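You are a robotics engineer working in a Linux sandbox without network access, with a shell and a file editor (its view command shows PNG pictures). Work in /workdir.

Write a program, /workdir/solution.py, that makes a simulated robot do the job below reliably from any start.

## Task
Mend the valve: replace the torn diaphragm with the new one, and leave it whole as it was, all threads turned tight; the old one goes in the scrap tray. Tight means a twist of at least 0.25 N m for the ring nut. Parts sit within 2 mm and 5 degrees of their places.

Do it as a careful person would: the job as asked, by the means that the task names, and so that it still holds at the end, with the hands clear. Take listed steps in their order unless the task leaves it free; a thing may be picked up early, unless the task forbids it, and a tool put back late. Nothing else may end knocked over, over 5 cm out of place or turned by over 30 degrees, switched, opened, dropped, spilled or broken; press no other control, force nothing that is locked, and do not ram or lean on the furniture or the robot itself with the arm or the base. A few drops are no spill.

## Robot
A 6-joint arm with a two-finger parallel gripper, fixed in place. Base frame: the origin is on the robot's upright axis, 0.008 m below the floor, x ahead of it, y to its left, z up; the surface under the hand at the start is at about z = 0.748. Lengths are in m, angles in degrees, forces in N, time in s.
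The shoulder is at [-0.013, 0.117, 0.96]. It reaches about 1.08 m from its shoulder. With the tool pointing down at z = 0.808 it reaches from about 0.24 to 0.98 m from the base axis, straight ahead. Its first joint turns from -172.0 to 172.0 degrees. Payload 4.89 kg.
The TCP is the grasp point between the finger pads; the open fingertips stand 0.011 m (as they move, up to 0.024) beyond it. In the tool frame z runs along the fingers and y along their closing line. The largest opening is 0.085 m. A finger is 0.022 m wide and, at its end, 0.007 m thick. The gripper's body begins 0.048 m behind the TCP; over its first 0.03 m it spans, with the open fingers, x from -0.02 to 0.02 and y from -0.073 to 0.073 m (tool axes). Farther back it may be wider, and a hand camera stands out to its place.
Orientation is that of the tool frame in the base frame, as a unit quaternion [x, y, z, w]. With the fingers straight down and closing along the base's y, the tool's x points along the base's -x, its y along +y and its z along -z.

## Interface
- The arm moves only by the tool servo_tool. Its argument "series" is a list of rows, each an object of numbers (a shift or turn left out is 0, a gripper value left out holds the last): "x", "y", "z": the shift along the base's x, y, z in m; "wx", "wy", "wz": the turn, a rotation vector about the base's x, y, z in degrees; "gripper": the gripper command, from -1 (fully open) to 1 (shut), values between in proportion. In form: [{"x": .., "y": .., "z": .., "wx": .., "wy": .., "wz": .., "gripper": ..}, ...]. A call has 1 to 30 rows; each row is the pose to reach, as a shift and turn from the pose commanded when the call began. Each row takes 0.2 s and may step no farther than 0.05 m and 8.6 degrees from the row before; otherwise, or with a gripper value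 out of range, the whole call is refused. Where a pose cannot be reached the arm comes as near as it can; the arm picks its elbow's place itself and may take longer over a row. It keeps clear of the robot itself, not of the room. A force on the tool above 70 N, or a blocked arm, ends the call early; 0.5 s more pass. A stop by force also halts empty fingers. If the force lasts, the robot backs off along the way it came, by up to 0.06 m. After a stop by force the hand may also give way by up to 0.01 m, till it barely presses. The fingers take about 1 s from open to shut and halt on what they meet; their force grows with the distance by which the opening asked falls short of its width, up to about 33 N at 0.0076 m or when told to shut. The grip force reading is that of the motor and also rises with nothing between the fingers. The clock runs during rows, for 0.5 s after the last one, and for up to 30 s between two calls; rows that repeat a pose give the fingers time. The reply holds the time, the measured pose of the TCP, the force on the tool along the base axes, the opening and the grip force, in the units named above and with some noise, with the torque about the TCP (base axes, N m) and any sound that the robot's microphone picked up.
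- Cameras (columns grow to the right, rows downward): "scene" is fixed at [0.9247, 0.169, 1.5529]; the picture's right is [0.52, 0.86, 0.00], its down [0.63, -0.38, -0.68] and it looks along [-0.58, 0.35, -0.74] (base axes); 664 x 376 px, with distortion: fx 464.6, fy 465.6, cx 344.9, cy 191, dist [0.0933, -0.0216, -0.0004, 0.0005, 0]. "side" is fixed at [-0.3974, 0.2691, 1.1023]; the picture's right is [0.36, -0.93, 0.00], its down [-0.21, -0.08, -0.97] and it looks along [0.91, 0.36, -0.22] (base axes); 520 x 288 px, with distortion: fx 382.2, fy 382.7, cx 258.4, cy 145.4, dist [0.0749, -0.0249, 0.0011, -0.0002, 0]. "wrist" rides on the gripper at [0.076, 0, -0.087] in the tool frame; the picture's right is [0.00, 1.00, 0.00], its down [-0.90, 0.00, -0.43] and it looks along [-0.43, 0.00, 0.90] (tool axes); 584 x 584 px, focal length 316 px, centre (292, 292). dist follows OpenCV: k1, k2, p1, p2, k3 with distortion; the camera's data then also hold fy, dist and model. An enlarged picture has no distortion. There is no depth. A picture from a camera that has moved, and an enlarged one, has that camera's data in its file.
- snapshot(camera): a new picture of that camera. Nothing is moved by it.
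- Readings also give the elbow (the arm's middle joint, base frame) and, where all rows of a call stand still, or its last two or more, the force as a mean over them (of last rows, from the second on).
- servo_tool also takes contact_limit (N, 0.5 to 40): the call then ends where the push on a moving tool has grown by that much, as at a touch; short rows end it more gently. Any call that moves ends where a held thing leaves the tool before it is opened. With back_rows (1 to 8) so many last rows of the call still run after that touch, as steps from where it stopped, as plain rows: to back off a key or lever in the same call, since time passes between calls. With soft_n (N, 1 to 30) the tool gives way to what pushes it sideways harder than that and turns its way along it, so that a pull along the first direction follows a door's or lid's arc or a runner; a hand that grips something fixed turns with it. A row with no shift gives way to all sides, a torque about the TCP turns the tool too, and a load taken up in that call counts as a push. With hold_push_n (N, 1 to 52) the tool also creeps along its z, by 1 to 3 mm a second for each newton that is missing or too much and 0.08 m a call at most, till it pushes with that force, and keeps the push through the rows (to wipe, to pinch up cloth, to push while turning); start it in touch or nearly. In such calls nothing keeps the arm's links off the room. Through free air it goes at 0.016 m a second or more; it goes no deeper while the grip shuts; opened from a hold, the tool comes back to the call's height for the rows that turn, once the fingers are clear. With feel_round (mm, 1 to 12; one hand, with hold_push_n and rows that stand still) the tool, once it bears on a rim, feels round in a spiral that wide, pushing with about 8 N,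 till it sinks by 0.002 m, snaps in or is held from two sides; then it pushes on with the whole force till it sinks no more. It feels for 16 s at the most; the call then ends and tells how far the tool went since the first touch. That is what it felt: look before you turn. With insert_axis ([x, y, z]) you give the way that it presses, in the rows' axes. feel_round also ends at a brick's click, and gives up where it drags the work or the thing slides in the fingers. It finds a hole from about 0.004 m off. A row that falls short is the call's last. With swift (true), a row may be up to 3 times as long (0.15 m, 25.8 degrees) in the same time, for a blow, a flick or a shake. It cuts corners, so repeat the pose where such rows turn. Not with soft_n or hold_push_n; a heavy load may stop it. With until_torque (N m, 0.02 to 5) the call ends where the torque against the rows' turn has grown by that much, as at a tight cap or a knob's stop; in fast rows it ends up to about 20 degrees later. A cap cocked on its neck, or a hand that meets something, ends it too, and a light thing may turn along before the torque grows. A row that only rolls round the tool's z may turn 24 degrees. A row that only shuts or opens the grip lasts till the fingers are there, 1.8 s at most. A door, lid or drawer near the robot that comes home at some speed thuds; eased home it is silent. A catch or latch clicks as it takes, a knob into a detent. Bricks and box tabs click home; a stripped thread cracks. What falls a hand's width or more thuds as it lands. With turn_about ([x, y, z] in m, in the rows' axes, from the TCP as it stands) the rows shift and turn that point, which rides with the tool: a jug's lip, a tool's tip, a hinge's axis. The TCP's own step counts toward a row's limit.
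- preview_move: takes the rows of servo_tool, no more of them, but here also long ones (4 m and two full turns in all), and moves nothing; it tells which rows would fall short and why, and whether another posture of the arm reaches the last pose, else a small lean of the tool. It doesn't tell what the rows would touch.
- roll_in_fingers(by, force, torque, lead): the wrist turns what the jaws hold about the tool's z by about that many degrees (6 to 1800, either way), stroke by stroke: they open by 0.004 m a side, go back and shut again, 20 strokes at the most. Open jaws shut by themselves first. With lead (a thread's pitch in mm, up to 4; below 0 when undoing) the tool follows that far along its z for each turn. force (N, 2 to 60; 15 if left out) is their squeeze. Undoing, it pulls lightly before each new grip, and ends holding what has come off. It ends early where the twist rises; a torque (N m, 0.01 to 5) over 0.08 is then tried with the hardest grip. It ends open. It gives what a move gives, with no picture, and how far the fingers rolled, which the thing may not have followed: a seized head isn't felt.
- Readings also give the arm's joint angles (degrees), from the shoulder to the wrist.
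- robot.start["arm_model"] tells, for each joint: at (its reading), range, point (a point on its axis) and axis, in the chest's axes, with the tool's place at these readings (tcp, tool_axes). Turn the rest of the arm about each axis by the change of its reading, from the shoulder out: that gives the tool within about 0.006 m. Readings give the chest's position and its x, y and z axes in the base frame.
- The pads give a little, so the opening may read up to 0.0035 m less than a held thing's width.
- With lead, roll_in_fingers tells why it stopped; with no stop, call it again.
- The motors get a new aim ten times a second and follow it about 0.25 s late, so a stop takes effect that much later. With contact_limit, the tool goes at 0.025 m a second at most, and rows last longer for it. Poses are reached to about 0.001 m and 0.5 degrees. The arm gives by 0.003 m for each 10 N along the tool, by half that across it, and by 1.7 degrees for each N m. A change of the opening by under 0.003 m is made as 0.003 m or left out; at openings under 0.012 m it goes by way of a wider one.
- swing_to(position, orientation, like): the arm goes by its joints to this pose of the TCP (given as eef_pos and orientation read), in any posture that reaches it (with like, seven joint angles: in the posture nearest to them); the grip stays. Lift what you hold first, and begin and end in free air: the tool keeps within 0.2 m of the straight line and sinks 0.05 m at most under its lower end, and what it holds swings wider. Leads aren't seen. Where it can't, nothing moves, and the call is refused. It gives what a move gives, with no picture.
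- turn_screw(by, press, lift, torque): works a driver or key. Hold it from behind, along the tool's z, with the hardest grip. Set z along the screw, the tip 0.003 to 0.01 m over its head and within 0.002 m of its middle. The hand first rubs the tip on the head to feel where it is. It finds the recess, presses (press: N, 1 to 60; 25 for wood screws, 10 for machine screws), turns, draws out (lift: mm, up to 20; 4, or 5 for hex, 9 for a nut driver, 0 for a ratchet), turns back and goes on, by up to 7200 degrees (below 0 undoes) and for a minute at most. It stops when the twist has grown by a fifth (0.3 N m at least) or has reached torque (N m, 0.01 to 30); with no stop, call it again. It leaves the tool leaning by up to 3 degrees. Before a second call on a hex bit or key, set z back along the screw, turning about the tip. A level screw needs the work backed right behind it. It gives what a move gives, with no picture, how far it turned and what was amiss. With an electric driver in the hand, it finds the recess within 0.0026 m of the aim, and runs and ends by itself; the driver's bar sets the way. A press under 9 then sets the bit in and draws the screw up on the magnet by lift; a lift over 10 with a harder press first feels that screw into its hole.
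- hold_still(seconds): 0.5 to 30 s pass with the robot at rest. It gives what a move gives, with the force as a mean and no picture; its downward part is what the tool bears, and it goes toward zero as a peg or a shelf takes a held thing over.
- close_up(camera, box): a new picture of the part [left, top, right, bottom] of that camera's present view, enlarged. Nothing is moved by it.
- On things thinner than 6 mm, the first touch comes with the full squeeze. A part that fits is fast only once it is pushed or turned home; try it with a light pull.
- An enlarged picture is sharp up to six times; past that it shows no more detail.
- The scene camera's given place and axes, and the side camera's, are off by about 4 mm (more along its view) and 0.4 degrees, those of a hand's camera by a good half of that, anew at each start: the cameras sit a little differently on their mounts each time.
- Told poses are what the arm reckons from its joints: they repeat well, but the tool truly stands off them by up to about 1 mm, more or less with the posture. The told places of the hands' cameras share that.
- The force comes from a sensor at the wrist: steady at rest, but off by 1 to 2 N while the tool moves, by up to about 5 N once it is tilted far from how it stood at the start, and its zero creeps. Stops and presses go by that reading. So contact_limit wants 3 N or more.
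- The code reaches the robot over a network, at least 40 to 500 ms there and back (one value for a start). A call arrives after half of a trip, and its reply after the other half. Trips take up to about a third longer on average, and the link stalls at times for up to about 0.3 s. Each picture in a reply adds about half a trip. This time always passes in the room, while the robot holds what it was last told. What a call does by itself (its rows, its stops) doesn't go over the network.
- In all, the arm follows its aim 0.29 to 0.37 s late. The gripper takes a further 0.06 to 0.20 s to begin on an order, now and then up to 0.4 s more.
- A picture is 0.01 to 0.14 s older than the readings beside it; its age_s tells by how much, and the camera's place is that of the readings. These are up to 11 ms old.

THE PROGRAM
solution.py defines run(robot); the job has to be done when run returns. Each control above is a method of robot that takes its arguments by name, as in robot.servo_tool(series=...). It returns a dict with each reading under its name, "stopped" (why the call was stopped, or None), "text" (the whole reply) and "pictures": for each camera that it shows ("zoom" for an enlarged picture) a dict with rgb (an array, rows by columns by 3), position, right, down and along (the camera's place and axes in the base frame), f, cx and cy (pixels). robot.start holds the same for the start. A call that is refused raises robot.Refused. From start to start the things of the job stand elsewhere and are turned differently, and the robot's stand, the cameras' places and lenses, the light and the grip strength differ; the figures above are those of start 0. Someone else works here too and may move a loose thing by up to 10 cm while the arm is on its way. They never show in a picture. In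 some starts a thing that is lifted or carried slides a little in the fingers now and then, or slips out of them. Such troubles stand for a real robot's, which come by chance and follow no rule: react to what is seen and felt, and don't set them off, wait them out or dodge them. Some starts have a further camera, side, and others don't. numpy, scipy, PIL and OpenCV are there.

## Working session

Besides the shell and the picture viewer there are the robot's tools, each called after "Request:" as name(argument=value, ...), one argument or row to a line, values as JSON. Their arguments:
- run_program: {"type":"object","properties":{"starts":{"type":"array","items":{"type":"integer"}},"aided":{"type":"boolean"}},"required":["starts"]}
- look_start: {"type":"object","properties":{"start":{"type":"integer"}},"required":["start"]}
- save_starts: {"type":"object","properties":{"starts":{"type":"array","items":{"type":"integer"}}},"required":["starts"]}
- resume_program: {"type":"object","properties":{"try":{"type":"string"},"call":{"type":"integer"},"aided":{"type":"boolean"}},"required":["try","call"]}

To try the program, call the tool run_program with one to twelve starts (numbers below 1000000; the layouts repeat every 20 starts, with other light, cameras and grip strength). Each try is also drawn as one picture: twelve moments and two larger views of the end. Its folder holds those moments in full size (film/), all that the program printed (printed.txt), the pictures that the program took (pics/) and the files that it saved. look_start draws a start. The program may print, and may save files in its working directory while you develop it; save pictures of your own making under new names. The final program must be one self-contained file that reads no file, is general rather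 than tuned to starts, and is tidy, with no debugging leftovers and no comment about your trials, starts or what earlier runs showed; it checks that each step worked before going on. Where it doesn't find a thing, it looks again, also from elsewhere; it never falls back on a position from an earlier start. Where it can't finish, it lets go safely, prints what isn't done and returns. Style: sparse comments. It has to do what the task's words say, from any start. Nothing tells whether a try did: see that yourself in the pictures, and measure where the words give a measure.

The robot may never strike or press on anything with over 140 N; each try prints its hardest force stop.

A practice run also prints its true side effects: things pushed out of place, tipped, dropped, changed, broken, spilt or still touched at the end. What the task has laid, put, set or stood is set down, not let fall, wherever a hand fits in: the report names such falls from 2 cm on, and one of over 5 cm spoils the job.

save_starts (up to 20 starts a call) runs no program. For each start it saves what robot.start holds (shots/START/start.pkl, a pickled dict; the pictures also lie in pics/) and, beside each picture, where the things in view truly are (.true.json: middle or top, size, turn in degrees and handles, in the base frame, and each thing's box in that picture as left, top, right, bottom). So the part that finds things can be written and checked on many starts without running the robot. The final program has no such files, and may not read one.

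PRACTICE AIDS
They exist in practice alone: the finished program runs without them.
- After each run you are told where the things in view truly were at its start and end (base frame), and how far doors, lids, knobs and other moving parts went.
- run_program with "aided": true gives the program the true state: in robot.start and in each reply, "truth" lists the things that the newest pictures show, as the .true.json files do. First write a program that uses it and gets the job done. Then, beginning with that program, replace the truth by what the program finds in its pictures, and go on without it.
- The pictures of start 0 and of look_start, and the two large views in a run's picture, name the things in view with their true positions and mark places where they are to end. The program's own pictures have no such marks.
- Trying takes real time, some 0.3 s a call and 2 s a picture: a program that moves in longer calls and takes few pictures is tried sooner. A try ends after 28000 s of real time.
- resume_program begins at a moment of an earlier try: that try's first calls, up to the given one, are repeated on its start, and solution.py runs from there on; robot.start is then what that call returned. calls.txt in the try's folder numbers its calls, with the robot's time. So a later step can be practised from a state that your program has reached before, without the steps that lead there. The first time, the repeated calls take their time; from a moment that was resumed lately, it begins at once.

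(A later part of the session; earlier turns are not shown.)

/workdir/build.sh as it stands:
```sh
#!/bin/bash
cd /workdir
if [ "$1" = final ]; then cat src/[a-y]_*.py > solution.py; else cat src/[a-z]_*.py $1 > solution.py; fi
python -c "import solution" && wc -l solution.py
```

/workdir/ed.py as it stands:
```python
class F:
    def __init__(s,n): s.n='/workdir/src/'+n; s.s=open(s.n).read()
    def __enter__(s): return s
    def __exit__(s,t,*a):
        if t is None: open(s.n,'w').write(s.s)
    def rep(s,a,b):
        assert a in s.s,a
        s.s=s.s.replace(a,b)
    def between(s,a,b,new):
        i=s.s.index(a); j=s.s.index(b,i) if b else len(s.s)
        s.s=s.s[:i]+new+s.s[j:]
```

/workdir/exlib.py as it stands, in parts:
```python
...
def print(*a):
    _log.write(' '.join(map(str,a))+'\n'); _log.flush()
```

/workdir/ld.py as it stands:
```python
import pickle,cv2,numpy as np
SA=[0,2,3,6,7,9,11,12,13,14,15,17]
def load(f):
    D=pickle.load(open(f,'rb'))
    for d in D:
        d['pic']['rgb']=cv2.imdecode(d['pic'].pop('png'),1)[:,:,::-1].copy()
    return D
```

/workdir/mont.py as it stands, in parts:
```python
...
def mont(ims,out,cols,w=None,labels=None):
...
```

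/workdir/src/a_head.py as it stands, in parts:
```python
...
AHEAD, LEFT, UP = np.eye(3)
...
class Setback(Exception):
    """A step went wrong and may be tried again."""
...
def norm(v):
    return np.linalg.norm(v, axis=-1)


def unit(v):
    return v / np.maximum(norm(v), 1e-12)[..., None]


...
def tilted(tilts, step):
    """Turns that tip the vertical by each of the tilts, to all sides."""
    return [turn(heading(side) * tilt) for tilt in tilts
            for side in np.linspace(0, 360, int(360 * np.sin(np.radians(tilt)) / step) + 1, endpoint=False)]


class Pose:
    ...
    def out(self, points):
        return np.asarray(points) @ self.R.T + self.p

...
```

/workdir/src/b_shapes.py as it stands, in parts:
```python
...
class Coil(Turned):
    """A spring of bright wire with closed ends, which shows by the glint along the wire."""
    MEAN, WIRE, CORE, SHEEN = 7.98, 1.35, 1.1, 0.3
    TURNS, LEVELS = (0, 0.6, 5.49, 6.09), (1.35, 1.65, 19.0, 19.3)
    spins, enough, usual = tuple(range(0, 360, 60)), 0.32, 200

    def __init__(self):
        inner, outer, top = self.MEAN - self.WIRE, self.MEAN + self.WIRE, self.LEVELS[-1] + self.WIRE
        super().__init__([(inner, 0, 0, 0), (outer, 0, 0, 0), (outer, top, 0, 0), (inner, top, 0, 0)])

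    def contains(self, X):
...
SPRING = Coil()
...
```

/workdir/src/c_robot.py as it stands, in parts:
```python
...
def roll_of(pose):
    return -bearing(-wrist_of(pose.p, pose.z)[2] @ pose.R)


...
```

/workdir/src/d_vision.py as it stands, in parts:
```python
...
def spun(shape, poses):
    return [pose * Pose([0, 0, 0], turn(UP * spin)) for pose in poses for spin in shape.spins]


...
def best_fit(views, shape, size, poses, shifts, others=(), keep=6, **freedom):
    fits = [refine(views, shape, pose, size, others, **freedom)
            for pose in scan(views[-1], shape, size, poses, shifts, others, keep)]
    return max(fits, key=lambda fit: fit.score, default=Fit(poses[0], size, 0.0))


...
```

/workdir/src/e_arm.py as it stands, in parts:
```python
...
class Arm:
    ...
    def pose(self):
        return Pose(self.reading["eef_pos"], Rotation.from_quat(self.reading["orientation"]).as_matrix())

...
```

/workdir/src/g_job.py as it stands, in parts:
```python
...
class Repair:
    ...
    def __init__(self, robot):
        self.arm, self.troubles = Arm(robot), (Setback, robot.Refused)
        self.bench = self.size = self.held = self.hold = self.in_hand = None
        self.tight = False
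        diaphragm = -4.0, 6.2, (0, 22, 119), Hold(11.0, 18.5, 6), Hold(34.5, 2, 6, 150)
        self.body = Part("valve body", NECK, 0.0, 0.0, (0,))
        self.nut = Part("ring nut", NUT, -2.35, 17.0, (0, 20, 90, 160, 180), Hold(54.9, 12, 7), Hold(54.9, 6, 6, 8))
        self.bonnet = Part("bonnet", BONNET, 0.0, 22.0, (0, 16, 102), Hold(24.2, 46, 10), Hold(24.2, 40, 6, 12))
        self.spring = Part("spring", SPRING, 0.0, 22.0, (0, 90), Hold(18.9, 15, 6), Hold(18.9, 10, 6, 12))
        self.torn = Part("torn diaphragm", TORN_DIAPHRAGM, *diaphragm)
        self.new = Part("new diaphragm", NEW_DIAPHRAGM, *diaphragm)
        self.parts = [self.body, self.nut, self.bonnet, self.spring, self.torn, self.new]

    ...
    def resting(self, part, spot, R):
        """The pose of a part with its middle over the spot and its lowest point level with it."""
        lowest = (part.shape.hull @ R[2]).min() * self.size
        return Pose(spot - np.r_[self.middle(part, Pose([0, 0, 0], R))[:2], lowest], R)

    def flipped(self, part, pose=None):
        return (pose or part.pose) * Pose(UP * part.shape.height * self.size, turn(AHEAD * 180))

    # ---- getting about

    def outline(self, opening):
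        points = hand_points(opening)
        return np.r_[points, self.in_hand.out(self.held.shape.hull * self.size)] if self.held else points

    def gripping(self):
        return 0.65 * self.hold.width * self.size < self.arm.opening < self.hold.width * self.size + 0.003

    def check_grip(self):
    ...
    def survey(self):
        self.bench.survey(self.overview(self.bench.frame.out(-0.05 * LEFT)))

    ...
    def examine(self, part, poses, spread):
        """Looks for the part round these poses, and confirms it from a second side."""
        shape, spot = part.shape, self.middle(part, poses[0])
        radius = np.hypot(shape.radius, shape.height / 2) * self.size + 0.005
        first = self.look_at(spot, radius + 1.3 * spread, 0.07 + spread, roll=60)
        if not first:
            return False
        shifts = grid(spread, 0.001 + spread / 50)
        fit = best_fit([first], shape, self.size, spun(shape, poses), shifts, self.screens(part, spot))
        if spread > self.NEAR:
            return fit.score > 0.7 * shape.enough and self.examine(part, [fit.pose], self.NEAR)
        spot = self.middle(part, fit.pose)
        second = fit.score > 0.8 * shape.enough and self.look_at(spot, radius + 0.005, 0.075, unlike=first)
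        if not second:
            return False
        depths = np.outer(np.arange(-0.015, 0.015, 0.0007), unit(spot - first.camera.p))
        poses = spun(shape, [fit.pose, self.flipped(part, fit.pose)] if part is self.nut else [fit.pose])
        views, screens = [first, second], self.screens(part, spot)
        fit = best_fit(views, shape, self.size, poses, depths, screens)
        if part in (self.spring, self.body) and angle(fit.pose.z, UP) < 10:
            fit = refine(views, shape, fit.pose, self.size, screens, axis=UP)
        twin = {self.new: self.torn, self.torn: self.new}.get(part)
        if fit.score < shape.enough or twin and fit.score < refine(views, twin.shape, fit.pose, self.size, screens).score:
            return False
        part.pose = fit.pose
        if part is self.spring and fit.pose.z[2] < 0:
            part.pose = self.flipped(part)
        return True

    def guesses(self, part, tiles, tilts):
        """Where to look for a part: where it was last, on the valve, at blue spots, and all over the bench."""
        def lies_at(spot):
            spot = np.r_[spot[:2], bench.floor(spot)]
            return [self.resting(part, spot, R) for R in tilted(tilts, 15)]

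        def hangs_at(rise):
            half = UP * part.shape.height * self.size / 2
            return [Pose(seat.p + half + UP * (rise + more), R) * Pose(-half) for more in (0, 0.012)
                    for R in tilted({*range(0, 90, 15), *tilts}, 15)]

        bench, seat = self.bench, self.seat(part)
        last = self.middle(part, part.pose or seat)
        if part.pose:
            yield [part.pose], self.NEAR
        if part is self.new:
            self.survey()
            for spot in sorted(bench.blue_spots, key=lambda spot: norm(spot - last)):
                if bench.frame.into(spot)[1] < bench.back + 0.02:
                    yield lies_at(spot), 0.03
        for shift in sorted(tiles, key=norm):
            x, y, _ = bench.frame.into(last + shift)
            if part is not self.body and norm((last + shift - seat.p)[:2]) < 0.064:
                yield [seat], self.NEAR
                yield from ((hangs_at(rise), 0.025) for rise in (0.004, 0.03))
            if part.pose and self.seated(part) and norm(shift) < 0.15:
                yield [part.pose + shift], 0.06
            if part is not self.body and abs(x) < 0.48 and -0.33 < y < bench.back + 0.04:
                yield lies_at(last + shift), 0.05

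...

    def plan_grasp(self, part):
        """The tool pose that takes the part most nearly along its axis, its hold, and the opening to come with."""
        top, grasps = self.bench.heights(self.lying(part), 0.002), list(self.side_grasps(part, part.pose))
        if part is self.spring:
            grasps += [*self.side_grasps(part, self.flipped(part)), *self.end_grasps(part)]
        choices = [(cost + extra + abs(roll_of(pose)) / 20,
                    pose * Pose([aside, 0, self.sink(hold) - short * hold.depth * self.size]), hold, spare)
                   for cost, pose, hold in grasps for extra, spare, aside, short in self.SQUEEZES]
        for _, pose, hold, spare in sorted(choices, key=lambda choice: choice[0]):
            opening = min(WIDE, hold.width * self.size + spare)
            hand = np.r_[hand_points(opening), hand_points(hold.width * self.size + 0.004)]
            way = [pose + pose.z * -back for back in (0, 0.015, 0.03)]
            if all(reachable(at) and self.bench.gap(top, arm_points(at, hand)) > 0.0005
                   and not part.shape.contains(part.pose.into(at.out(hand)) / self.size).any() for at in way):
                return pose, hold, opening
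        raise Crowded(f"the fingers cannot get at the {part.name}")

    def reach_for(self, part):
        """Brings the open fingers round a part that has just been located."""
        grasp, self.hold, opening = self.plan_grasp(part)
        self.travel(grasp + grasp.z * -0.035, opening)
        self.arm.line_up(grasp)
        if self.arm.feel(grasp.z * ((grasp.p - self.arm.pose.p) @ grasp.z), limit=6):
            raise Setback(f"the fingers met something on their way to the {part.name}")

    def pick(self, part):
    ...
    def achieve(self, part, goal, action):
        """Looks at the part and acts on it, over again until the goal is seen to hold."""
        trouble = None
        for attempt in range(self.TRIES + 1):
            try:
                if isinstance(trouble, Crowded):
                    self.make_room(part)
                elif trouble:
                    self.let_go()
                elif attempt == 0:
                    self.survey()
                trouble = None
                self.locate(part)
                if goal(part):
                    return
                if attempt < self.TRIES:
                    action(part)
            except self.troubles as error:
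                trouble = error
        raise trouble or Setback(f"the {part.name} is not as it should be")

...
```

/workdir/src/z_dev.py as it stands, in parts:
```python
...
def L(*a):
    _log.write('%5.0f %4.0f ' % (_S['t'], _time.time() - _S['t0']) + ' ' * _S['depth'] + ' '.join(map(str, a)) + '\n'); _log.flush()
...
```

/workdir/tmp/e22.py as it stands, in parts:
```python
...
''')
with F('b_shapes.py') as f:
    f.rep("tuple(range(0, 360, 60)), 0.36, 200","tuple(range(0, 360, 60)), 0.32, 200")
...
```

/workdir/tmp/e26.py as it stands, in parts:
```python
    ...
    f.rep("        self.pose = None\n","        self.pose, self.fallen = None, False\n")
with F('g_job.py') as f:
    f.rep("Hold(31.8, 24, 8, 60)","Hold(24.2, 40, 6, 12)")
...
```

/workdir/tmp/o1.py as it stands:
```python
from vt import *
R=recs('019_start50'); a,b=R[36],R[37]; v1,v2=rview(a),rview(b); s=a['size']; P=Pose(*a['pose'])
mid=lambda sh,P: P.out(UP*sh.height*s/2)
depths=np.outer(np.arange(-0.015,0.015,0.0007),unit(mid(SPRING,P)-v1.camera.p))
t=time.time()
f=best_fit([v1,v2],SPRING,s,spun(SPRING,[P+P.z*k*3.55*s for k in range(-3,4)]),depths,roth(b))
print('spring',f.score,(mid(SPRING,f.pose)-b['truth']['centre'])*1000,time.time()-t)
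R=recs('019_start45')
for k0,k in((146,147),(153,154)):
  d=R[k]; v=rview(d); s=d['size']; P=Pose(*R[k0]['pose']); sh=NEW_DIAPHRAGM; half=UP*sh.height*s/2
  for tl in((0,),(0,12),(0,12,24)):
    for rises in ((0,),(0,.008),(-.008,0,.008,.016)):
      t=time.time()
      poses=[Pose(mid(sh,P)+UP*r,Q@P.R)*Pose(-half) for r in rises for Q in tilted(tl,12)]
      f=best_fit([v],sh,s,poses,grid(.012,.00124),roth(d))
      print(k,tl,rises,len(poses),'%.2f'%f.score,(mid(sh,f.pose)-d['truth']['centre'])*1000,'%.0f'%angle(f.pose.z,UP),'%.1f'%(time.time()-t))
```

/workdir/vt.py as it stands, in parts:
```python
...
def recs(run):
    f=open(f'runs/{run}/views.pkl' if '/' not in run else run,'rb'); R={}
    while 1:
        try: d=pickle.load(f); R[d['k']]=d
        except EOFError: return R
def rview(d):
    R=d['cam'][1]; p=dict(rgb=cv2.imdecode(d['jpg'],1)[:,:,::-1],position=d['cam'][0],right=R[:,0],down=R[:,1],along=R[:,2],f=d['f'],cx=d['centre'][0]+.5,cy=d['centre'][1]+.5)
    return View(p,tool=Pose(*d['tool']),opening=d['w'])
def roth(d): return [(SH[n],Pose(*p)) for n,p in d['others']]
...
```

```bash
cd /workdir && echo $PYTHONPATH; PYTHONPATH=$PYTHONPATH:. python tmp/o1.py
```

```text
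spring 0.6342418444754072 [-0.56  -0.159 -0.726] 0.6532413959503174
147 (0,) (0,) 1 0.35 [  8.216  -4.5   -10.826] 128 0.1
147 (0,) (0, 0.008) 2 0.52 [ 1.936 -0.537 -4.361] 136 0.0
147 (0,) (-0.008, 0, 0.008, 0.016) 4 0.52 [ 1.936 -0.537 -4.361] 136 0.1
147 (0, 12) (0,) 8 0.57 [ 1.375 -0.619 -4.77 ] 138 0.1
147 (0, 12) (0, 0.008) 16 0.78 [ 0.288 -0.626 -1.391] 137 0.1
147 (0, 12) (-0.008, 0, 0.008, 0.016) 32 0.62 [ 1.476 -0.876 -3.494] 137 0.1
147 (0, 12, 24) (0,) 21 0.61 [ 0.933 -0.525 -2.789] 134 0.1
147 (0, 12, 24) (0, 0.008) 42 0.77 [ 0.283 -0.622 -1.382] 137 0.1
147 (0, 12, 24) (-0.008, 0, 0.008, 0.016) 84 0.77 [ 0.283 -0.622 -1.382] 137 0.2
154 (0,) (0,) 1 0.28 [13.114 10.798 -9.128] 128 0.1
154 (0,) (0, 0.008) 2 0.30 [11.317 11.065 -7.337] 131 0.0
154 (0,) (-0.008, 0, 0.008, 0.016) 4 0.30 [11.317 11.065 -7.337] 131 0.1
154 (0, 12) (0,) 8 0.40 [ 8.391  9.258 -7.139] 141 0.1
154 (0, 12) (0, 0.008) 16 0.51 [ 5.561  8.924 -4.041] 148 0.1
154 (0, 12) (-0.008, 0, 0.008, 0.016) 32 0.51 [ 5.561  8.924 -4.041] 148 0.2
154 (0, 12, 24) (0,) 21 0.59 [ 5.484  7.347 -4.936] 151 0.1
154 (0, 12, 24) (0, 0.008) 42 0.67 [ 3.22   6.657 -3.55 ] 158 0.2
154 (0, 12, 24) (-0.008, 0, 0.008, 0.016) 84 0.72 [ 3.008  6.539 -3.72 ] 161 0.2
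```

```bash
cd /workdir && nproc && cat > tmp/o2.py <<'E'
from vt import *
import os
from multiprocessing import Pool
def go(run):
    cv2.setNumThreads(1)
    R=recs(run); out=[]
    for k,b in R.items():
        a=R.get(k-1)
        if b['name']!='valve spring' or not a or a['name']!=b['name'] or not b['truth']: continue
        line=[l for l in open(f'runs/{run}/log.txt') if f'* {k} fit valve spring 2' in l]
        if not line or 'old' in line[0]: continue
        v1,v2=rview(a),rview(b); s=a['size']; P=Pose(*a['pose'])
        mid=lambda P: P.out(UP*SPRING.height*s/2)
        depths=np.outer(np.arange(-0.015,0.015,0.0007),unit(mid(P)-v1.camera.p))
        r=[]
        for ks in ([0],range(-3,4)):
            f=best_fit([v1,v2],SPRING,s,spun(SPRING,[P+P.z*k*3.55*s for k in ks]),depths,roth(b))
            r+=[f.score,norm(mid(f.pose)-b['truth']['centre'])*1000]
        out.append((run,k,r))
    return out
runs=[os.path.basename(p) for p in glob.glob('runs/01[5-9]_start*')]
with Pool(4) as p: res=sum(p.map(go,runs),[])
A=np.array([r[2] for r in res]); print(len(A),A.mean(0))
for r in res:
    if abs(r[2][1]-r[2][3])>.8 or max(r[2][1],r[2][3])>2.5 and r[2][2]>.3: print(r[0],r[1],np.array(r[2]))
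E
OMP_NUM_THREADS=1 OPENBLAS_NUM_THREADS=1 python tmp/o2.py
```

```text
2
285 [0.527 1.104 0.527 1.08 ]
015_start11 53 [0.586 2.518 0.586 2.518]
018_start41 74 [0.59  2.922 0.59  2.922]
019_start50 37 [0.441 9.692 0.634 0.93 ]
016_start31 59 [0.394 2.653 0.375 3.463]
017_start39 32 [0.328 5.455 0.343 5.285]
017_start30 32 [0.397 3.058 0.386 2.91 ]
016_start24 28 [0.497 2.498 0.473 1.351]
017_start34 27 [0.539 1.498 0.427 4.955]
```

```bash
cd /workdir && cp -r src keep/src19 && cat > tmp/e1.py <<'E'
from ed import F
with F('b_shapes.py') as f:
    f.rep("MEAN, WIRE, CORE, SHEEN = 7.98, 1.35, 1.1, 0.3","MEAN, WIRE, CORE, SHEEN, PITCH = 7.98, 1.35, 1.1, 0.3, 3.55")
with F('g_job.py') as f:
    f.rep('''    # ---- getting about
''','''    def askew(self, part, pose, tilts):
        """The pose tipped about the part's middle to all sides, and the same again a little higher."""
        middle = self.middle(part, pose)
        return [Pose(middle + UP * rise, R) * (pose + -middle) for rise in (0, 0.01) for R in tilted(tilts, 15)]

    def lookalikes(self, part, pose):
        """The poses that a single view may mistake for this one."""
        if part is self.spring:
            return [pose + pose.z * coils * Coil.PITCH * self.size for coils in range(-3, 4)]
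        return [pose, self.flipped(part, pose)] if part is self.nut else [pose]

    # ---- getting about
''')
    f.rep('''            return fit.score > 0.7 * shape.enough and self.examine(part, [fit.pose], self.NEAR)
''','''            likely = fit.score > 0.7 * shape.enough
            return likely and self.examine(part, self.askew(part, fit.pose, (0, 12)), self.NEAR)
''')
    f.rep('''        poses = spun(shape, [fit.pose, self.flipped(part, fit.pose)] if part is self.nut else [fit.pose])
        views, screens = [first, second], self.screens(part, spot)
        fit = best_fit(views, shape, self.size, poses, depths, screens)
''','''        views, screens = [first, second], self.screens(part, spot)
        fit = best_fit(views, shape, self.size, spun(shape, self.lookalikes(part, fit.pose)), depths, screens, keep=15)
''')
    f.between("        def hangs_at(rise):","        bench, seat = self.bench","")
    f.rep('''                yield from ((hangs_at(rise), 0.025) for rise in (0.004, 0.03))
''','''                for rise in (0.004, 0.03):
                    yield self.askew(part, seat + UP * rise, {*range(0, 90, 15), *tilts}), 0.025
''')
    f.rep('''        if part is self.new:
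            self.survey()
''','''        for _ in range(2 if part is self.new else 0):
            self.survey()
''')
    f.rep('''        self.tight = False
        diaphragm''','''        self.tight, self.snags = False, []
        diaphragm''')
    f.rep('''        choices = [(cost + extra + abs(roll_of(pose)) / 20,
''','''        choices = [(cost + extra + abs(roll_of(pose)) / 20 + 15 * self.snags_like(pose),
''')
    f.rep('''    def plan_grasp(self, part):''','''    def snags_like(self, grasp):
        """How many grasps much like this one have run into something."""
        return sum(norm(grasp.p - snag.p) < 0.025 and abs(grasp.R[:, 0] @ snag.R[:, 0]) > 0.93 for snag in self.snags)

    def plan_grasp(self, part):''')
    f.rep('''limit=6):
            raise Setback(f"the fingers met''','''limit=6):
            self.snags.append(grasp)
            raise Setback(f"the fingers met''')
    f.rep('''        trouble = None
        for attempt in range(self.TRIES + 1):''','''        trouble, self.snags = None, []
        for attempt in range(self.TRIES + 1):''')
E
python tmp/e1.py && ./build.sh && sed -i 's/depths,roth(b))/depths,roth(b),keep=15)/' tmp/o2.py && OMP_NUM_THREADS=1 OPENBLAS_NUM_THREADS=1 python tmp/o2.py
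```

```text
1434 solution.py
285 [0.527 1.104 0.53  1.068]
015_start11 53 [0.586 2.518 0.586 2.518]
018_start41 74 [0.59  2.922 0.59  2.922]
019_start50 37 [0.441 9.692 0.634 0.93 ]
016_start26 47 [0.482 0.348 0.493 1.221]
016_start31 59 [0.394 2.653 0.394 2.653]
017_start39 32 [0.328 5.455 0.357 2.651]
017_start30 32 [0.397 3.058 0.397 3.058]
```

```bash
cd /workdir && ./build.sh final && grep -c "truth\|DROP\|log.txt" solution.py; cp solution.py keep/final20.py
```

```text
1365 solution.py
0
```

Request:
run_program(
  starts=[100,101,102,103,104,105,106,107,108,109,110,111],
)

```text
start 100: the program ran to its end; ended at 873 s after 388 calls; force stops 0; side effects: none; picture: runs/020_start100/film.png
truly, at the start (base frame, m): diaphragm middle [0.659, 0.49, 0.766], turned 24.0 degrees; valve bonnet middle [0.428, 0.557, 0.846], turned 2.0 degrees; ring nut middle [0.428, 0.557, 0.823], turned 2.0 degrees; scrap tray top [0.229, 0.57, 0.762], turned 2.0 degrees; canning lid middle [-0.27, 0.651, 0.952], turned 82.0 degrees; new plum jam jar middle [-0.27, 0.651, 0.901], turned 82.0 degrees; canning lid middle [-0.272, 0.751, 0.952], turned 82.0 degrees; new apple sauce jar middle [-0.272, 0.751, 0.901], turned 82.0 degrees; jar sealer pump middle [-0.385, 0.502, 1.004], slid to -0.0 (shut 0.0, open 0.04); jar sealer head middle [-0.353, 0.388, 1.035], slid to 0.0002 (shut 0.0, open 0.036); empty can middle [-0.265, 0.836, 0.911], turned 102.0 degrees; jar sealer middle [-0.363, 0.433, 0.978], turned 92.0 degrees; empty can middle [-0.267, 0.911, 0.911], turned 62.0 degrees; scrap tray middle [0.229, 0.57, 0.767], turned 2.0 degrees
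truly, at the end (base frame, m): diaphragm middle [0.429, 0.558, 0.825], turned -101.0 degrees; valve bonnet middle [0.428, 0.557, 0.846], turned 1.0 degrees; ring nut middle [0.428, 0.557, 0.823], turned -106.0 degrees; torn diaphragm middle [0.229, 0.572, 0.775], turned 18.0 degrees; scrap tray top [0.229, 0.571, 0.762], turned 2.0 degrees; scrap tray middle [0.229, 0.571, 0.767], turned 2.0 degrees; sprinkler valve body middle [0.428, 0.557, 0.79], turned 0.0 degrees; valve repair board middle [0.427, 0.596, 0.753], turned 2.0 degrees; valve leaflet middle [0.303, 0.884, 0.881], turned -7.0 degrees
truly, parts that move: jar sealer pump slides from 0 (shut) to 40 (open) mm: -0 at the start, -0 to -0 on the way, -0 at the end; jar sealer head slides from 0 (shut) to 36 (open) mm: 0.2 at the start, 0.2 to 0.2 on the way, 0.2 at the end
The valve is mended and the torn diaphragm is in the scrap tray.

start 101: the program ran to its end; ended at 762 s after 339 calls; force stops 0; side effects: none; picture: runs/020_start101/film.png
truly, at the start (base frame, m): diaphragm middle [0.798, 0.548, 0.766], turned 155.0 degrees; valve bonnet middle [0.541, 0.6, 0.852], turned 1.0 degrees; ring nut middle [0.541, 0.6, 0.825], turned 1.0 degrees; scrap tray top [0.325, 0.615, 0.755], turned 1.0 degrees
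truly, at the end (base frame, m): diaphragm middle [0.542, 0.6, 0.828], turned 162.0 degrees; valve bonnet middle [0.542, 0.6, 0.852], turned 3.0 degrees; ring nut middle [0.541, 0.6, 0.825], turned -114.0 degrees; torn diaphragm middle [0.326, 0.616, 0.77], turned 17.0 degrees; scrap tray top [0.325, 0.615, 0.755], turned 1.0 degrees; scrap tray middle [0.325, 0.615, 0.762], turned 1.0 degrees; sprinkler valve body middle [0.541, 0.6, 0.788], turned 1.0 degrees; valve repair board middle [0.54, 0.641, 0.747], turned 1.0 degrees; valve leaflet middle [0.547, 0.931, 0.875], turned 19.0 degrees
The valve is mended and the torn diaphragm is in the scrap tray.

start 102: the program ran to its end; ended at 843 s after 367 calls; force stops 0; side effects: none; picture: runs/020_start102/film.png
truly, at the start (base frame, m): diaphragm middle [0.77, 0.659, 0.752], turned -179.0 degrees; valve bonnet middle [0.478, 0.701, 0.836], turned 5.0 degrees; ring nut middle [0.478, 0.701, 0.811], turned 5.0 degrees; scrap tray top [0.269, 0.703, 0.745], turned 5.0 degrees; jar sealer head middle [-0.292, 0.487, 1.031], slid to 0.0003 (shut 0.0, open 0.038); canning lid middle [-0.224, 0.757, 0.936], turned 85.0 degrees; scrap tray middle [0.269, 0.703, 0.751], turned 5.0 degrees; new plum jam jar middle [-0.224, 0.757, 0.884], turned 85.0 degrees; jar sealer pump middle [-0.333, 0.607, 0.998], slid to -0.0 (shut 0.0, open 0.043)
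truly, at the end (base frame, m): diaphragm middle [0.478, 0.7, 0.813], turned -26.0 degrees; valve bonnet middle [0.478, 0.699, 0.836], turned 15.0 degrees; ring nut middle [0.478, 0.7, 0.811], turned -123.0 degrees; torn diaphragm middle [0.27, 0.703, 0.759], turned 18.0 degrees; scrap tray top [0.269, 0.703, 0.745], turned 5.0 degrees; scrap tray middle [0.269, 0.703, 0.751], turned 5.0 degrees; sprinkler valve body middle [0.478, 0.7, 0.775], turned 4.0 degrees; valve repair board middle [0.475, 0.738, 0.736], turned 5.0 degrees; valve leaflet middle [0.395, 1.002, 0.864], turned 15.0 degrees
truly, parts that move: jar sealer head slides from 0 (shut) to 38 (open) mm: 0.3 at the start, 0.3 to 0.3 on the way, 0.3 at the end; jar sealer pump slides from 0 (shut) to 43 (open) mm: -0 at the start, -0 to -0 on the way, -0 at the end
The valve is mended and the torn diaphragm is in the scrap tray.

start 103: the program ran to its end; ended at 889 s after 363 calls; force stops 0; side effects: none; picture: runs/020_start103/film.png
truly, at the start (base frame, m): diaphragm middle [0.779, 0.649, 0.757], turned -117.0 degrees; valve bonnet middle [0.622, 0.632, 0.844], turned -1.0 degrees; ring nut middle [0.622, 0.632, 0.818], turned -1.0 degrees; scrap tray top [0.423, 0.653, 0.746], turned -1.0 degrees; scrap tray middle [0.423, 0.653, 0.753], turned -1.0 degrees; sprinkler valve body middle [0.622, 0.632, 0.779], turned -1.0 degrees; valve repair board middle [0.623, 0.669, 0.737], turned -1.0 degrees
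truly, at the end (base frame, m): diaphragm middle [0.623, 0.633, 0.82], turned -115.0 degrees; valve bonnet middle [0.623, 0.634, 0.844], turned -10.0 degrees; ring nut middle [0.623, 0.634, 0.818], turned -150.0 degrees; torn diaphragm middle [0.425, 0.661, 0.761], turned 11.0 degrees; scrap tray top [0.424, 0.655, 0.746], turned -1.0 degrees; scrap tray middle [0.424, 0.655, 0.753], turned -1.0 degrees; sprinkler valve body middle [0.623, 0.634, 0.779], turned -1.0 degrees; valve repair board middle [0.623, 0.67, 0.737], turned -1.0 degrees
The valve is mended and the torn diaphragm is in the scrap tray.

start 104: the program ran to its end; ended at 816 s after 356 calls; force stops 0; side effects: none; picture: runs/020_start104/film.png
truly, at the start (base frame, m): diaphragm middle [0.792, 0.643, 0.77], turned 143.0 degrees; valve bonnet middle [0.529, 0.598, 0.845], turned 7.0 degrees; ring nut middle [0.529, 0.598, 0.822], turned 7.0 degrees; scrap tray top [0.312, 0.595, 0.761], turned 7.0 degrees; scrap tray middle [0.312, 0.595, 0.767], turned 7.0 degrees; canning lid middle [-0.175, 0.636, 0.957], turned 87.0 degrees; sprinkler valve body middle [0.529, 0.598, 0.789], turned 7.0 degrees; new plum jam jar middle [-0.175, 0.636, 0.903], turned 87.0 degrees; valve repair board middle [0.524, 0.641, 0.752], turned 7.0 degrees
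truly, at the end (base frame, m): diaphragm middle [0.529, 0.598, 0.824], turned 160.0 degrees; valve bonnet middle [0.528, 0.598, 0.845], turned 9.0 degrees; ring nut middle [0.528, 0.598, 0.822], turned -75.0 degrees; torn diaphragm middle [0.313, 0.599, 0.774], turned 20.0 degrees; scrap tray top [0.312, 0.595, 0.761], turned 7.0 degrees; scrap tray middle [0.312, 0.595, 0.767], turned 7.0 degrees; sprinkler valve body middle [0.528, 0.598, 0.789], turned 5.0 degrees; valve repair board middle [0.524, 0.641, 0.752], turned 7.0 degrees; valve leaflet middle [0.469, 0.926, 0.88], turned 1.0 degrees
The valve is mended and the torn diaphragm is in the scrap tray.

start 105: the program ran to its end; ended at 742 s after 327 calls; force stops 0; side effects: none; picture: runs/020_start105/film.png
truly, at the start (base frame, m): diaphragm middle [0.729, 0.688, 0.755], turned -56.0 degrees; valve bonnet middle [0.515, 0.651, 0.835], turned 5.0 degrees; ring nut middle [0.515, 0.651, 0.811], turned 5.0 degrees; scrap tray top [0.294, 0.649, 0.746], turned 5.0 degrees
truly, at the end (base frame, m): diaphragm middle [0.516, 0.652, 0.813], turned -39.0 degrees; valve bonnet middle [0.515, 0.652, 0.835], turned 7.0 degrees; ring nut middle [0.515, 0.652, 0.811], turned 4.0 degrees; torn diaphragm middle [0.293, 0.655, 0.759], turned 21.0 degrees; scrap tray top [0.294, 0.65, 0.746], turned 5.0 degrees; scrap tray middle [0.294, 0.65, 0.752], turned 5.0 degrees; sprinkler valve body middle [0.515, 0.652, 0.776], turned 5.0 degrees; valve repair board middle [0.511, 0.69, 0.737], turned 5.0 degrees; valve leaflet middle [0.477, 0.973, 0.865], turned 16.0 degrees
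The valve is mended and the torn diaphragm is in the scrap tray.

start 106: the program ran to its end; ended at 656 s after 321 calls; force stops 0; side effects: none; picture: runs/020_start106/film.png
truly, at the start (base frame, m): diaphragm middle [0.573, 0.469, 0.745], turned -41.0 degrees; valve bonnet middle [0.395, 0.564, 0.836], turned 6.0 degrees; ring nut middle [0.395, 0.564, 0.811], turned 6.0 degrees; scrap tray top [0.174, 0.56, 0.744], turned 6.0 degrees
truly, at the end (base frame, m): diaphragm middle [0.395, 0.564, 0.813], turned -26.0 degrees; valve bonnet middle [0.395, 0.564, 0.836], turned 7.0 degrees; ring nut middle [0.395, 0.564, 0.811], turned -121.0 degrees; torn diaphragm middle [0.174, 0.56, 0.758], turned 24.0 degrees; scrap tray top [0.174, 0.56, 0.744], turned 6.0 degrees; scrap tray middle [0.174, 0.56, 0.75], turned 6.0 degrees; sprinkler valve body middle [0.395, 0.564, 0.775], turned 6.0 degrees; valve repair board middle [0.391, 0.603, 0.735], turned 6.0 degrees; valve leaflet middle [0.349, 0.899, 0.863], turned 5.0 degrees
The valve is mended and the torn diaphragm is in the scrap tray.

start 107: the program ran to its end; ended at 757 s after 340 calls; force stops 0; side effects: none; picture: runs/020_start107/film.png
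truly, at the start (base frame, m): diaphragm middle [0.728, 0.417, 0.757], turned 134.0 degrees; valve bonnet middle [0.516, 0.475, 0.836], turned -5.0 degrees; ring nut middle [0.516, 0.475, 0.812], turned -5.0 degrees; scrap tray top [0.32, 0.512, 0.747], turned -5.0 degrees; canning lid middle [-0.166, 0.651, 0.941], turned 75.0 degrees; new plum jam jar middle [-0.166, 0.651, 0.888], turned 75.0 degrees; canning lid middle [-0.157, 0.75, 0.941], turned 75.0 degrees; new apple sauce jar middle [-0.157, 0.75, 0.888], turned 75.0 degrees; scrap tray middle [0.32, 0.512, 0.753], turned -5.0 degrees; empty can middle [-0.14, 0.834, 0.898], turned 95.0 degrees; jar sealer pump middle [-0.298, 0.514, 0.982], slid to -0.0 (shut 0.0, open 0.038); empty can middle [-0.133, 0.909, 0.898], turned 55.0 degrees; jar sealer head middle [-0.28, 0.402, 1.011], slid to 0.0002 (shut 0.0, open 0.034); jar sealer middle [-0.285, 0.446, 0.957], turned 85.0 degrees
truly, at the end (base frame, m): diaphragm middle [0.516, 0.476, 0.814], turned 135.0 degrees; valve bonnet middle [0.516, 0.476, 0.836], turned -1.0 degrees; ring nut middle [0.516, 0.476, 0.812], turned -54.0 degrees; torn diaphragm middle [0.319, 0.512, 0.761], turned 11.0 degrees; scrap tray top [0.32, 0.513, 0.747], turned -5.0 degrees; scrap tray middle [0.32, 0.513, 0.753], turned -5.0 degrees; sprinkler valve body middle [0.516, 0.476, 0.777], turned -7.0 degrees; valve repair board middle [0.519, 0.514, 0.738], turned -5.0 degrees; valve leaflet middle [0.446, 0.813, 0.866], turned -14.0 degrees
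truly, parts that move: jar sealer pump slides from 0 (shut) to 38 (open) mm: -0 at the start, -0 to -0 on the way, -0 at the end; jar sealer head slides from 0 (shut) to 34 (open) mm: 0.2 at the start, 0.2 to 0.2 on the way, 0.2 at the end
The valve is mended and the torn diaphragm is in the scrap tray.

start 108: the program ran to its end; ended at 685 s after 311 calls; force stops 0; side effects: none; picture: runs/020_start108/film.png
truly, at the start (base frame, m): diaphragm middle [0.766, 0.555, 0.77], turned -127.0 degrees; valve bonnet middle [0.592, 0.529, 0.849], turned 1.0 degrees; ring nut middle [0.592, 0.529, 0.825], turned 1.0 degrees; scrap tray top [0.376, 0.546, 0.761], turned 1.0 degrees; scrap tray middle [0.376, 0.546, 0.767], turned 1.0 degrees; sprinkler valve body middle [0.592, 0.529, 0.79], turned 1.0 degrees
truly, at the end (base frame, m): diaphragm middle [0.592, 0.53, 0.827], turned -126.0 degrees; valve bonnet middle [0.592, 0.531, 0.849], turned -3.0 degrees; ring nut middle [0.592, 0.53, 0.825], turned -149.0 degrees; torn diaphragm middle [0.378, 0.546, 0.774], turned 14.0 degrees; scrap tray top [0.377, 0.546, 0.761], turned 1.0 degrees; scrap tray middle [0.377, 0.546, 0.767], turned 1.0 degrees; sprinkler valve body middle [0.592, 0.53, 0.79], turned -3.0 degrees; valve repair board middle [0.592, 0.566, 0.752], turned 1.0 degrees; valve leaflet middle [0.6, 0.844, 0.88], turned 5.0 degrees
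The valve is mended and the torn diaphragm is in the scrap tray.

start 109: the program ran to its end; ended at 731 s after 310 calls; force stops 0; side effects: none; picture: runs/020_start109/film.png
truly, at the start (base frame, m): diaphragm middle [0.855, 0.352, 0.751], turned 5.0 degrees; valve bonnet middle [0.655, 0.48, 0.843], turned -5.0 degrees; ring nut middle [0.655, 0.48, 0.817], turned -5.0 degrees; scrap tray top [0.462, 0.515, 0.749], turned -5.0 degrees; scrap tray middle [0.462, 0.515, 0.754], turned -5.0 degrees; sprinkler valve body middle [0.655, 0.48, 0.78], turned -5.0 degrees; valve repair board middle [0.659, 0.517, 0.741], turned -5.0 degrees; valve leaflet middle [0.571, 0.809, 0.869], turned -15.0 degrees
truly, at the end (base frame, m): diaphragm middle [0.655, 0.48, 0.819], turned 17.0 degrees; valve bonnet middle [0.655, 0.479, 0.843], turned -3.0 degrees; ring nut middle [0.655, 0.48, 0.817], turned -143.0 degrees; torn diaphragm middle [0.463, 0.515, 0.763], turned 7.0 degrees; scrap tray top [0.463, 0.515, 0.749], turned -5.0 degrees; scrap tray middle [0.463, 0.515, 0.754], turned -5.0 degrees; sprinkler valve body middle [0.655, 0.48, 0.78], turned -6.0 degrees; valve repair board middle [0.659, 0.517, 0.741], turned -5.0 degrees; valve leaflet middle [0.571, 0.809, 0.869], turned -15.0 degrees
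The valve is mended and the torn diaphragm is in the scrap tray.

start 110: the program ran to its end; ended at 793 s after 316 calls; force stops 0; side effects: none; picture: runs/020_start110/film.png
truly, at the start (base frame, m): diaphragm middle [0.584, 0.482, 0.76], turned -129.0 degrees; valve bonnet middle [0.424, 0.498, 0.845], turned 2.0 degrees; ring nut middle [0.424, 0.498, 0.819], turned 2.0 degrees; scrap tray top [0.208, 0.51, 0.749], turned 2.0 degrees; sprinkler valve body middle [0.424, 0.498, 0.781], turned 2.0 degrees; valve repair board middle [0.423, 0.535, 0.74], turned 2.0 degrees; scrap tray middle [0.208, 0.51, 0.754], turned 2.0 degrees
truly, at the end (base frame, m): diaphragm middle [0.425, 0.499, 0.821], turned -120.0 degrees; valve bonnet middle [0.425, 0.499, 0.845], turned 4.0 degrees; ring nut middle [0.425, 0.498, 0.819], turned 116.0 degrees; torn diaphragm middle [0.209, 0.511, 0.764], turned 21.0 degrees; scrap tray top [0.208, 0.51, 0.749], turned 2.0 degrees; scrap tray middle [0.208, 0.51, 0.754], turned 2.0 degrees; sprinkler valve body middle [0.425, 0.498, 0.781], turned 2.0 degrees; valve repair board middle [0.424, 0.535, 0.74], turned 2.0 degrees; valve leaflet middle [0.325, 0.864, 0.868], turned 9.0 degrees
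The valve is mended and the torn diaphragm is in the scrap tray.

start 111: the program ran to its end; ended at 936 s after 359 calls; force stops 0; side effects: sealer was pushed out of place; sealer head was changed; picture: runs/020_start111/film.png
truly, at the start (base frame, m): diaphragm middle [0.847, 0.624, 0.762], turned -146.0 degrees; valve bonnet middle [0.573, 0.595, 0.846], turned -2.0 degrees; ring nut middle [0.573, 0.595, 0.82], turned -2.0 degrees; scrap tray top [0.358, 0.624, 0.751], turned -2.0 degrees; jar sealer head middle [-0.218, 0.48, 1.038], slid to 0.0003 (shut 0.0, open 0.038); jar sealer pump middle [-0.244, 0.604, 1.004], slid to -0.0 (shut 0.0, open 0.043); jar sealer middle [-0.226, 0.529, 0.977], turned 88.0 degrees; canning lid middle [-0.117, 0.739, 0.943], turned 78.0 degrees; new plum jam jar middle [-0.117, 0.739, 0.892], turned 78.0 degrees; scrap tray middle [0.358, 0.624, 0.757], turned -2.0 degrees; canning lid middle [-0.113, 0.839, 0.943], turned 78.0 degrees
truly, at the end (base frame, m): diaphragm middle [0.573, 0.597, 0.822], turned -149.0 degrees; valve bonnet middle [0.572, 0.596, 0.846], turned -2.0 degrees; ring nut middle [0.572, 0.596, 0.82], turned -133.0 degrees; torn diaphragm middle [0.358, 0.625, 0.766], turned 12.0 degrees; scrap tray top [0.359, 0.625, 0.751], turned -2.0 degrees; scrap tray middle [0.359, 0.625, 0.757], turned -2.0 degrees; sprinkler valve body middle [0.572, 0.596, 0.783], turned -4.0 degrees; valve repair board middle [0.574, 0.635, 0.743], turned -2.0 degrees; valve leaflet middle [0.518, 0.894, 0.871], turned 2.0 degrees
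truly, parts that move: jar sealer head slides from 0 (shut) to 38 (open) mm: 0.3 at the start, 0.3 to 38.4 on the way, 38.4 at the end; jar sealer pump slides from 0 (shut) to 43 (open) mm: -0 at the start, -0 to -0 on the way, -0 at the end
The valve is mended and the torn diaphragm is in the scrap tray.
```

View /workdir/runs/020_start111/film.png

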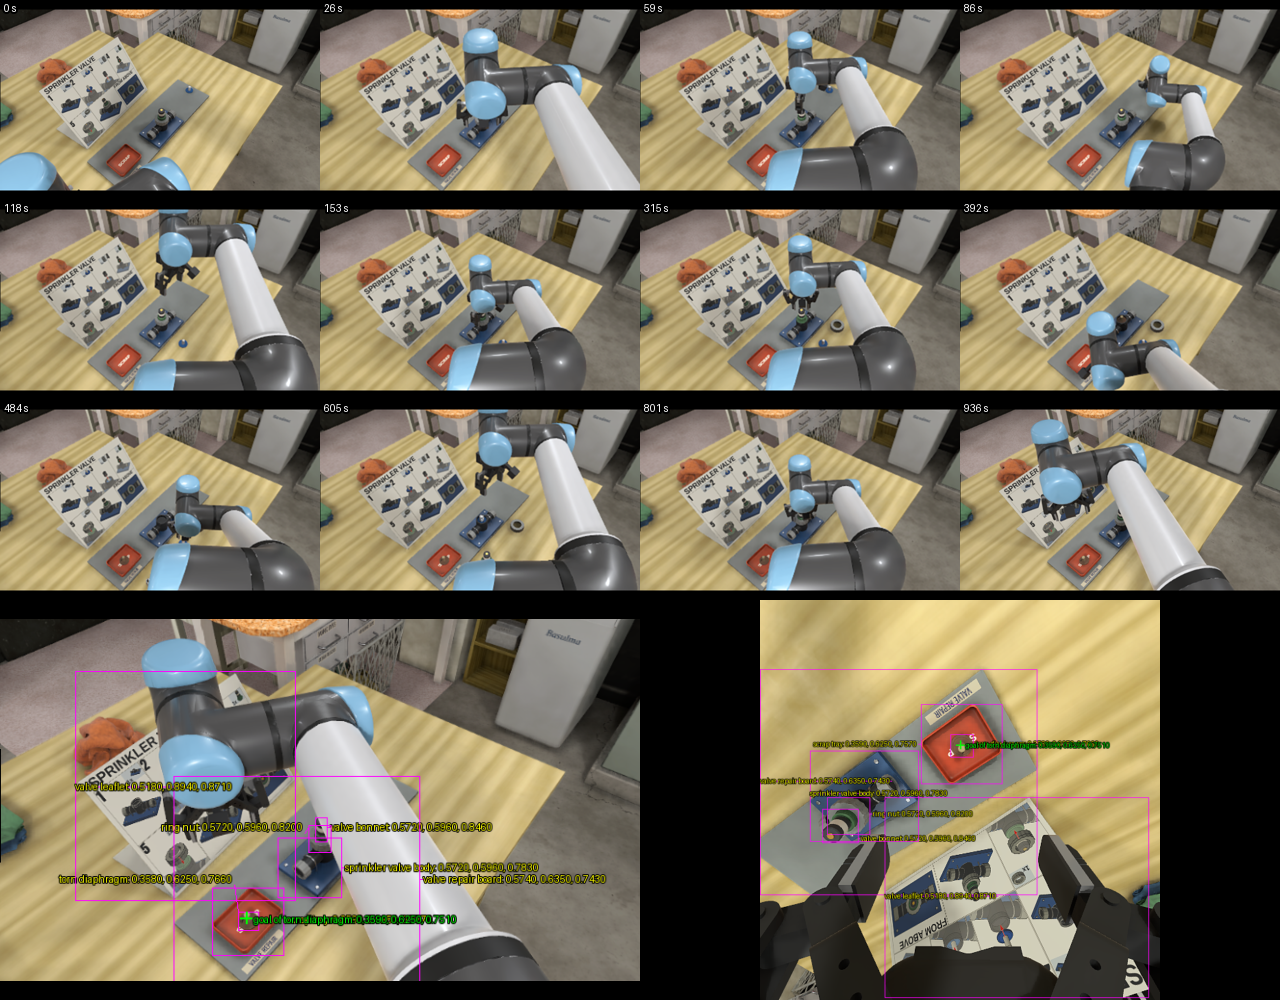

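```bash
cd /workdir && head -30 runs/020_start111/calls.txt | cut -c1-220; ls runs/020_start111/film
```

```text
1 0.3 s close_up
2 4.6 s servo_tool
3 5.0 s close_up
4 8.2 s servo_tool
5 8.8 s close_up
6 12.5 s servo_tool
7 12.9 s close_up
8 15.8 s servo_tool
9 16.3 s close_up
10 17.0 s close_up
11 19.8 s servo_tool
12 25.9 s servo_tool
13 26.3 s close_up
14 28.9 s servo_tool
15 29.4 s close_up
16 30.1 s close_up
17 34.0 s servo_tool
18 34.4 s close_up
19 39.2 s servo_tool
20 39.6 s close_up
21 43.4 s servo_tool
22 43.9 s close_up
23 47.8 s servo_tool
24 48.1 s close_up
25 50.7 s servo_tool
26 51.1 s close_up
27 54.1 s servo_tool
28 54.5 s close_up
29 58.9 s servo_tool
30 59.4 s close_up
00_0s.png
01_26s.png
02_59s.png
03_86s.png
04_118s.png
05_153s.png
06_315s.png
07_392s.png
08_484s.png
09_605s.png
10_801s.png
11_936s.png
```

```bash
cd /workdir && cat > tmp/o3.py <<'E'
from vt import *
import json,sys
d='runs/020_start111/pics/'
ims=[];L=[]
for fn in sorted(glob.glob(d+'*.json'))[:10]:
    j=json.load(open(fn)); print(fn[-14:],np.array(j['position']),np.array(j['along']))
    ims.append(cv2.imread(fn[:-4]+'png')); L.append(fn[-14:-5])
mont(ims[:9],'tmp/m.png',3,430,L)
E
python tmp/o3.py; for r in runs/020_*; do echo -n "$r: "; head -12 $r/calls.txt | awk '{printf "%s", substr($4,1,1)}'; echo; done
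```

```text
000_scene.json [0.079 0.206 1.629] [ 0.537  0.391 -0.747]
/000_side.json [1.172 0.048 1.062] [-0.748  0.634 -0.196]
000_wrist.json [0.003 0.448 1.126] [ 0.43   0.    -0.903]
/001_zoom.json [0.079 0.206 1.629] [ 0.537  0.391 -0.747]
/003_zoom.json [0.095 0.767 1.137] [ 0.095  0.416 -0.904]
/006_zoom.json [0.063 0.527 1.137] [ 0.115  0.418 -0.901]
/009_zoom.json [-0.238  0.434  1.138] [-0.157  0.403 -0.902]
/011_zoom.json [-0.444  0.507  1.135] [-0.232  0.362 -0.903]
/012_zoom.json [-0.444  0.507  1.136] [-0.232  0.362 -0.903]
/017_zoom.json [0.365 0.429 1.137] [ 0.33   0.277 -0.903]
runs/020_start100: csccscscscsc
runs/020_start101: csccscscscsc
runs/020_start102: csccscscscsc
runs/020_start103: csccscscscsc
runs/020_start104: csccscscscsc
runs/020_start105: csccscscscsc
runs/020_start106: csccscscscsc
runs/020_start107: csccscscscsc
runs/020_start108: csccscscscsc
runs/020_start109: csccscscscsc
runs/020_start110: csccscscscsc
runs/020_start111: cscscscsccss
```

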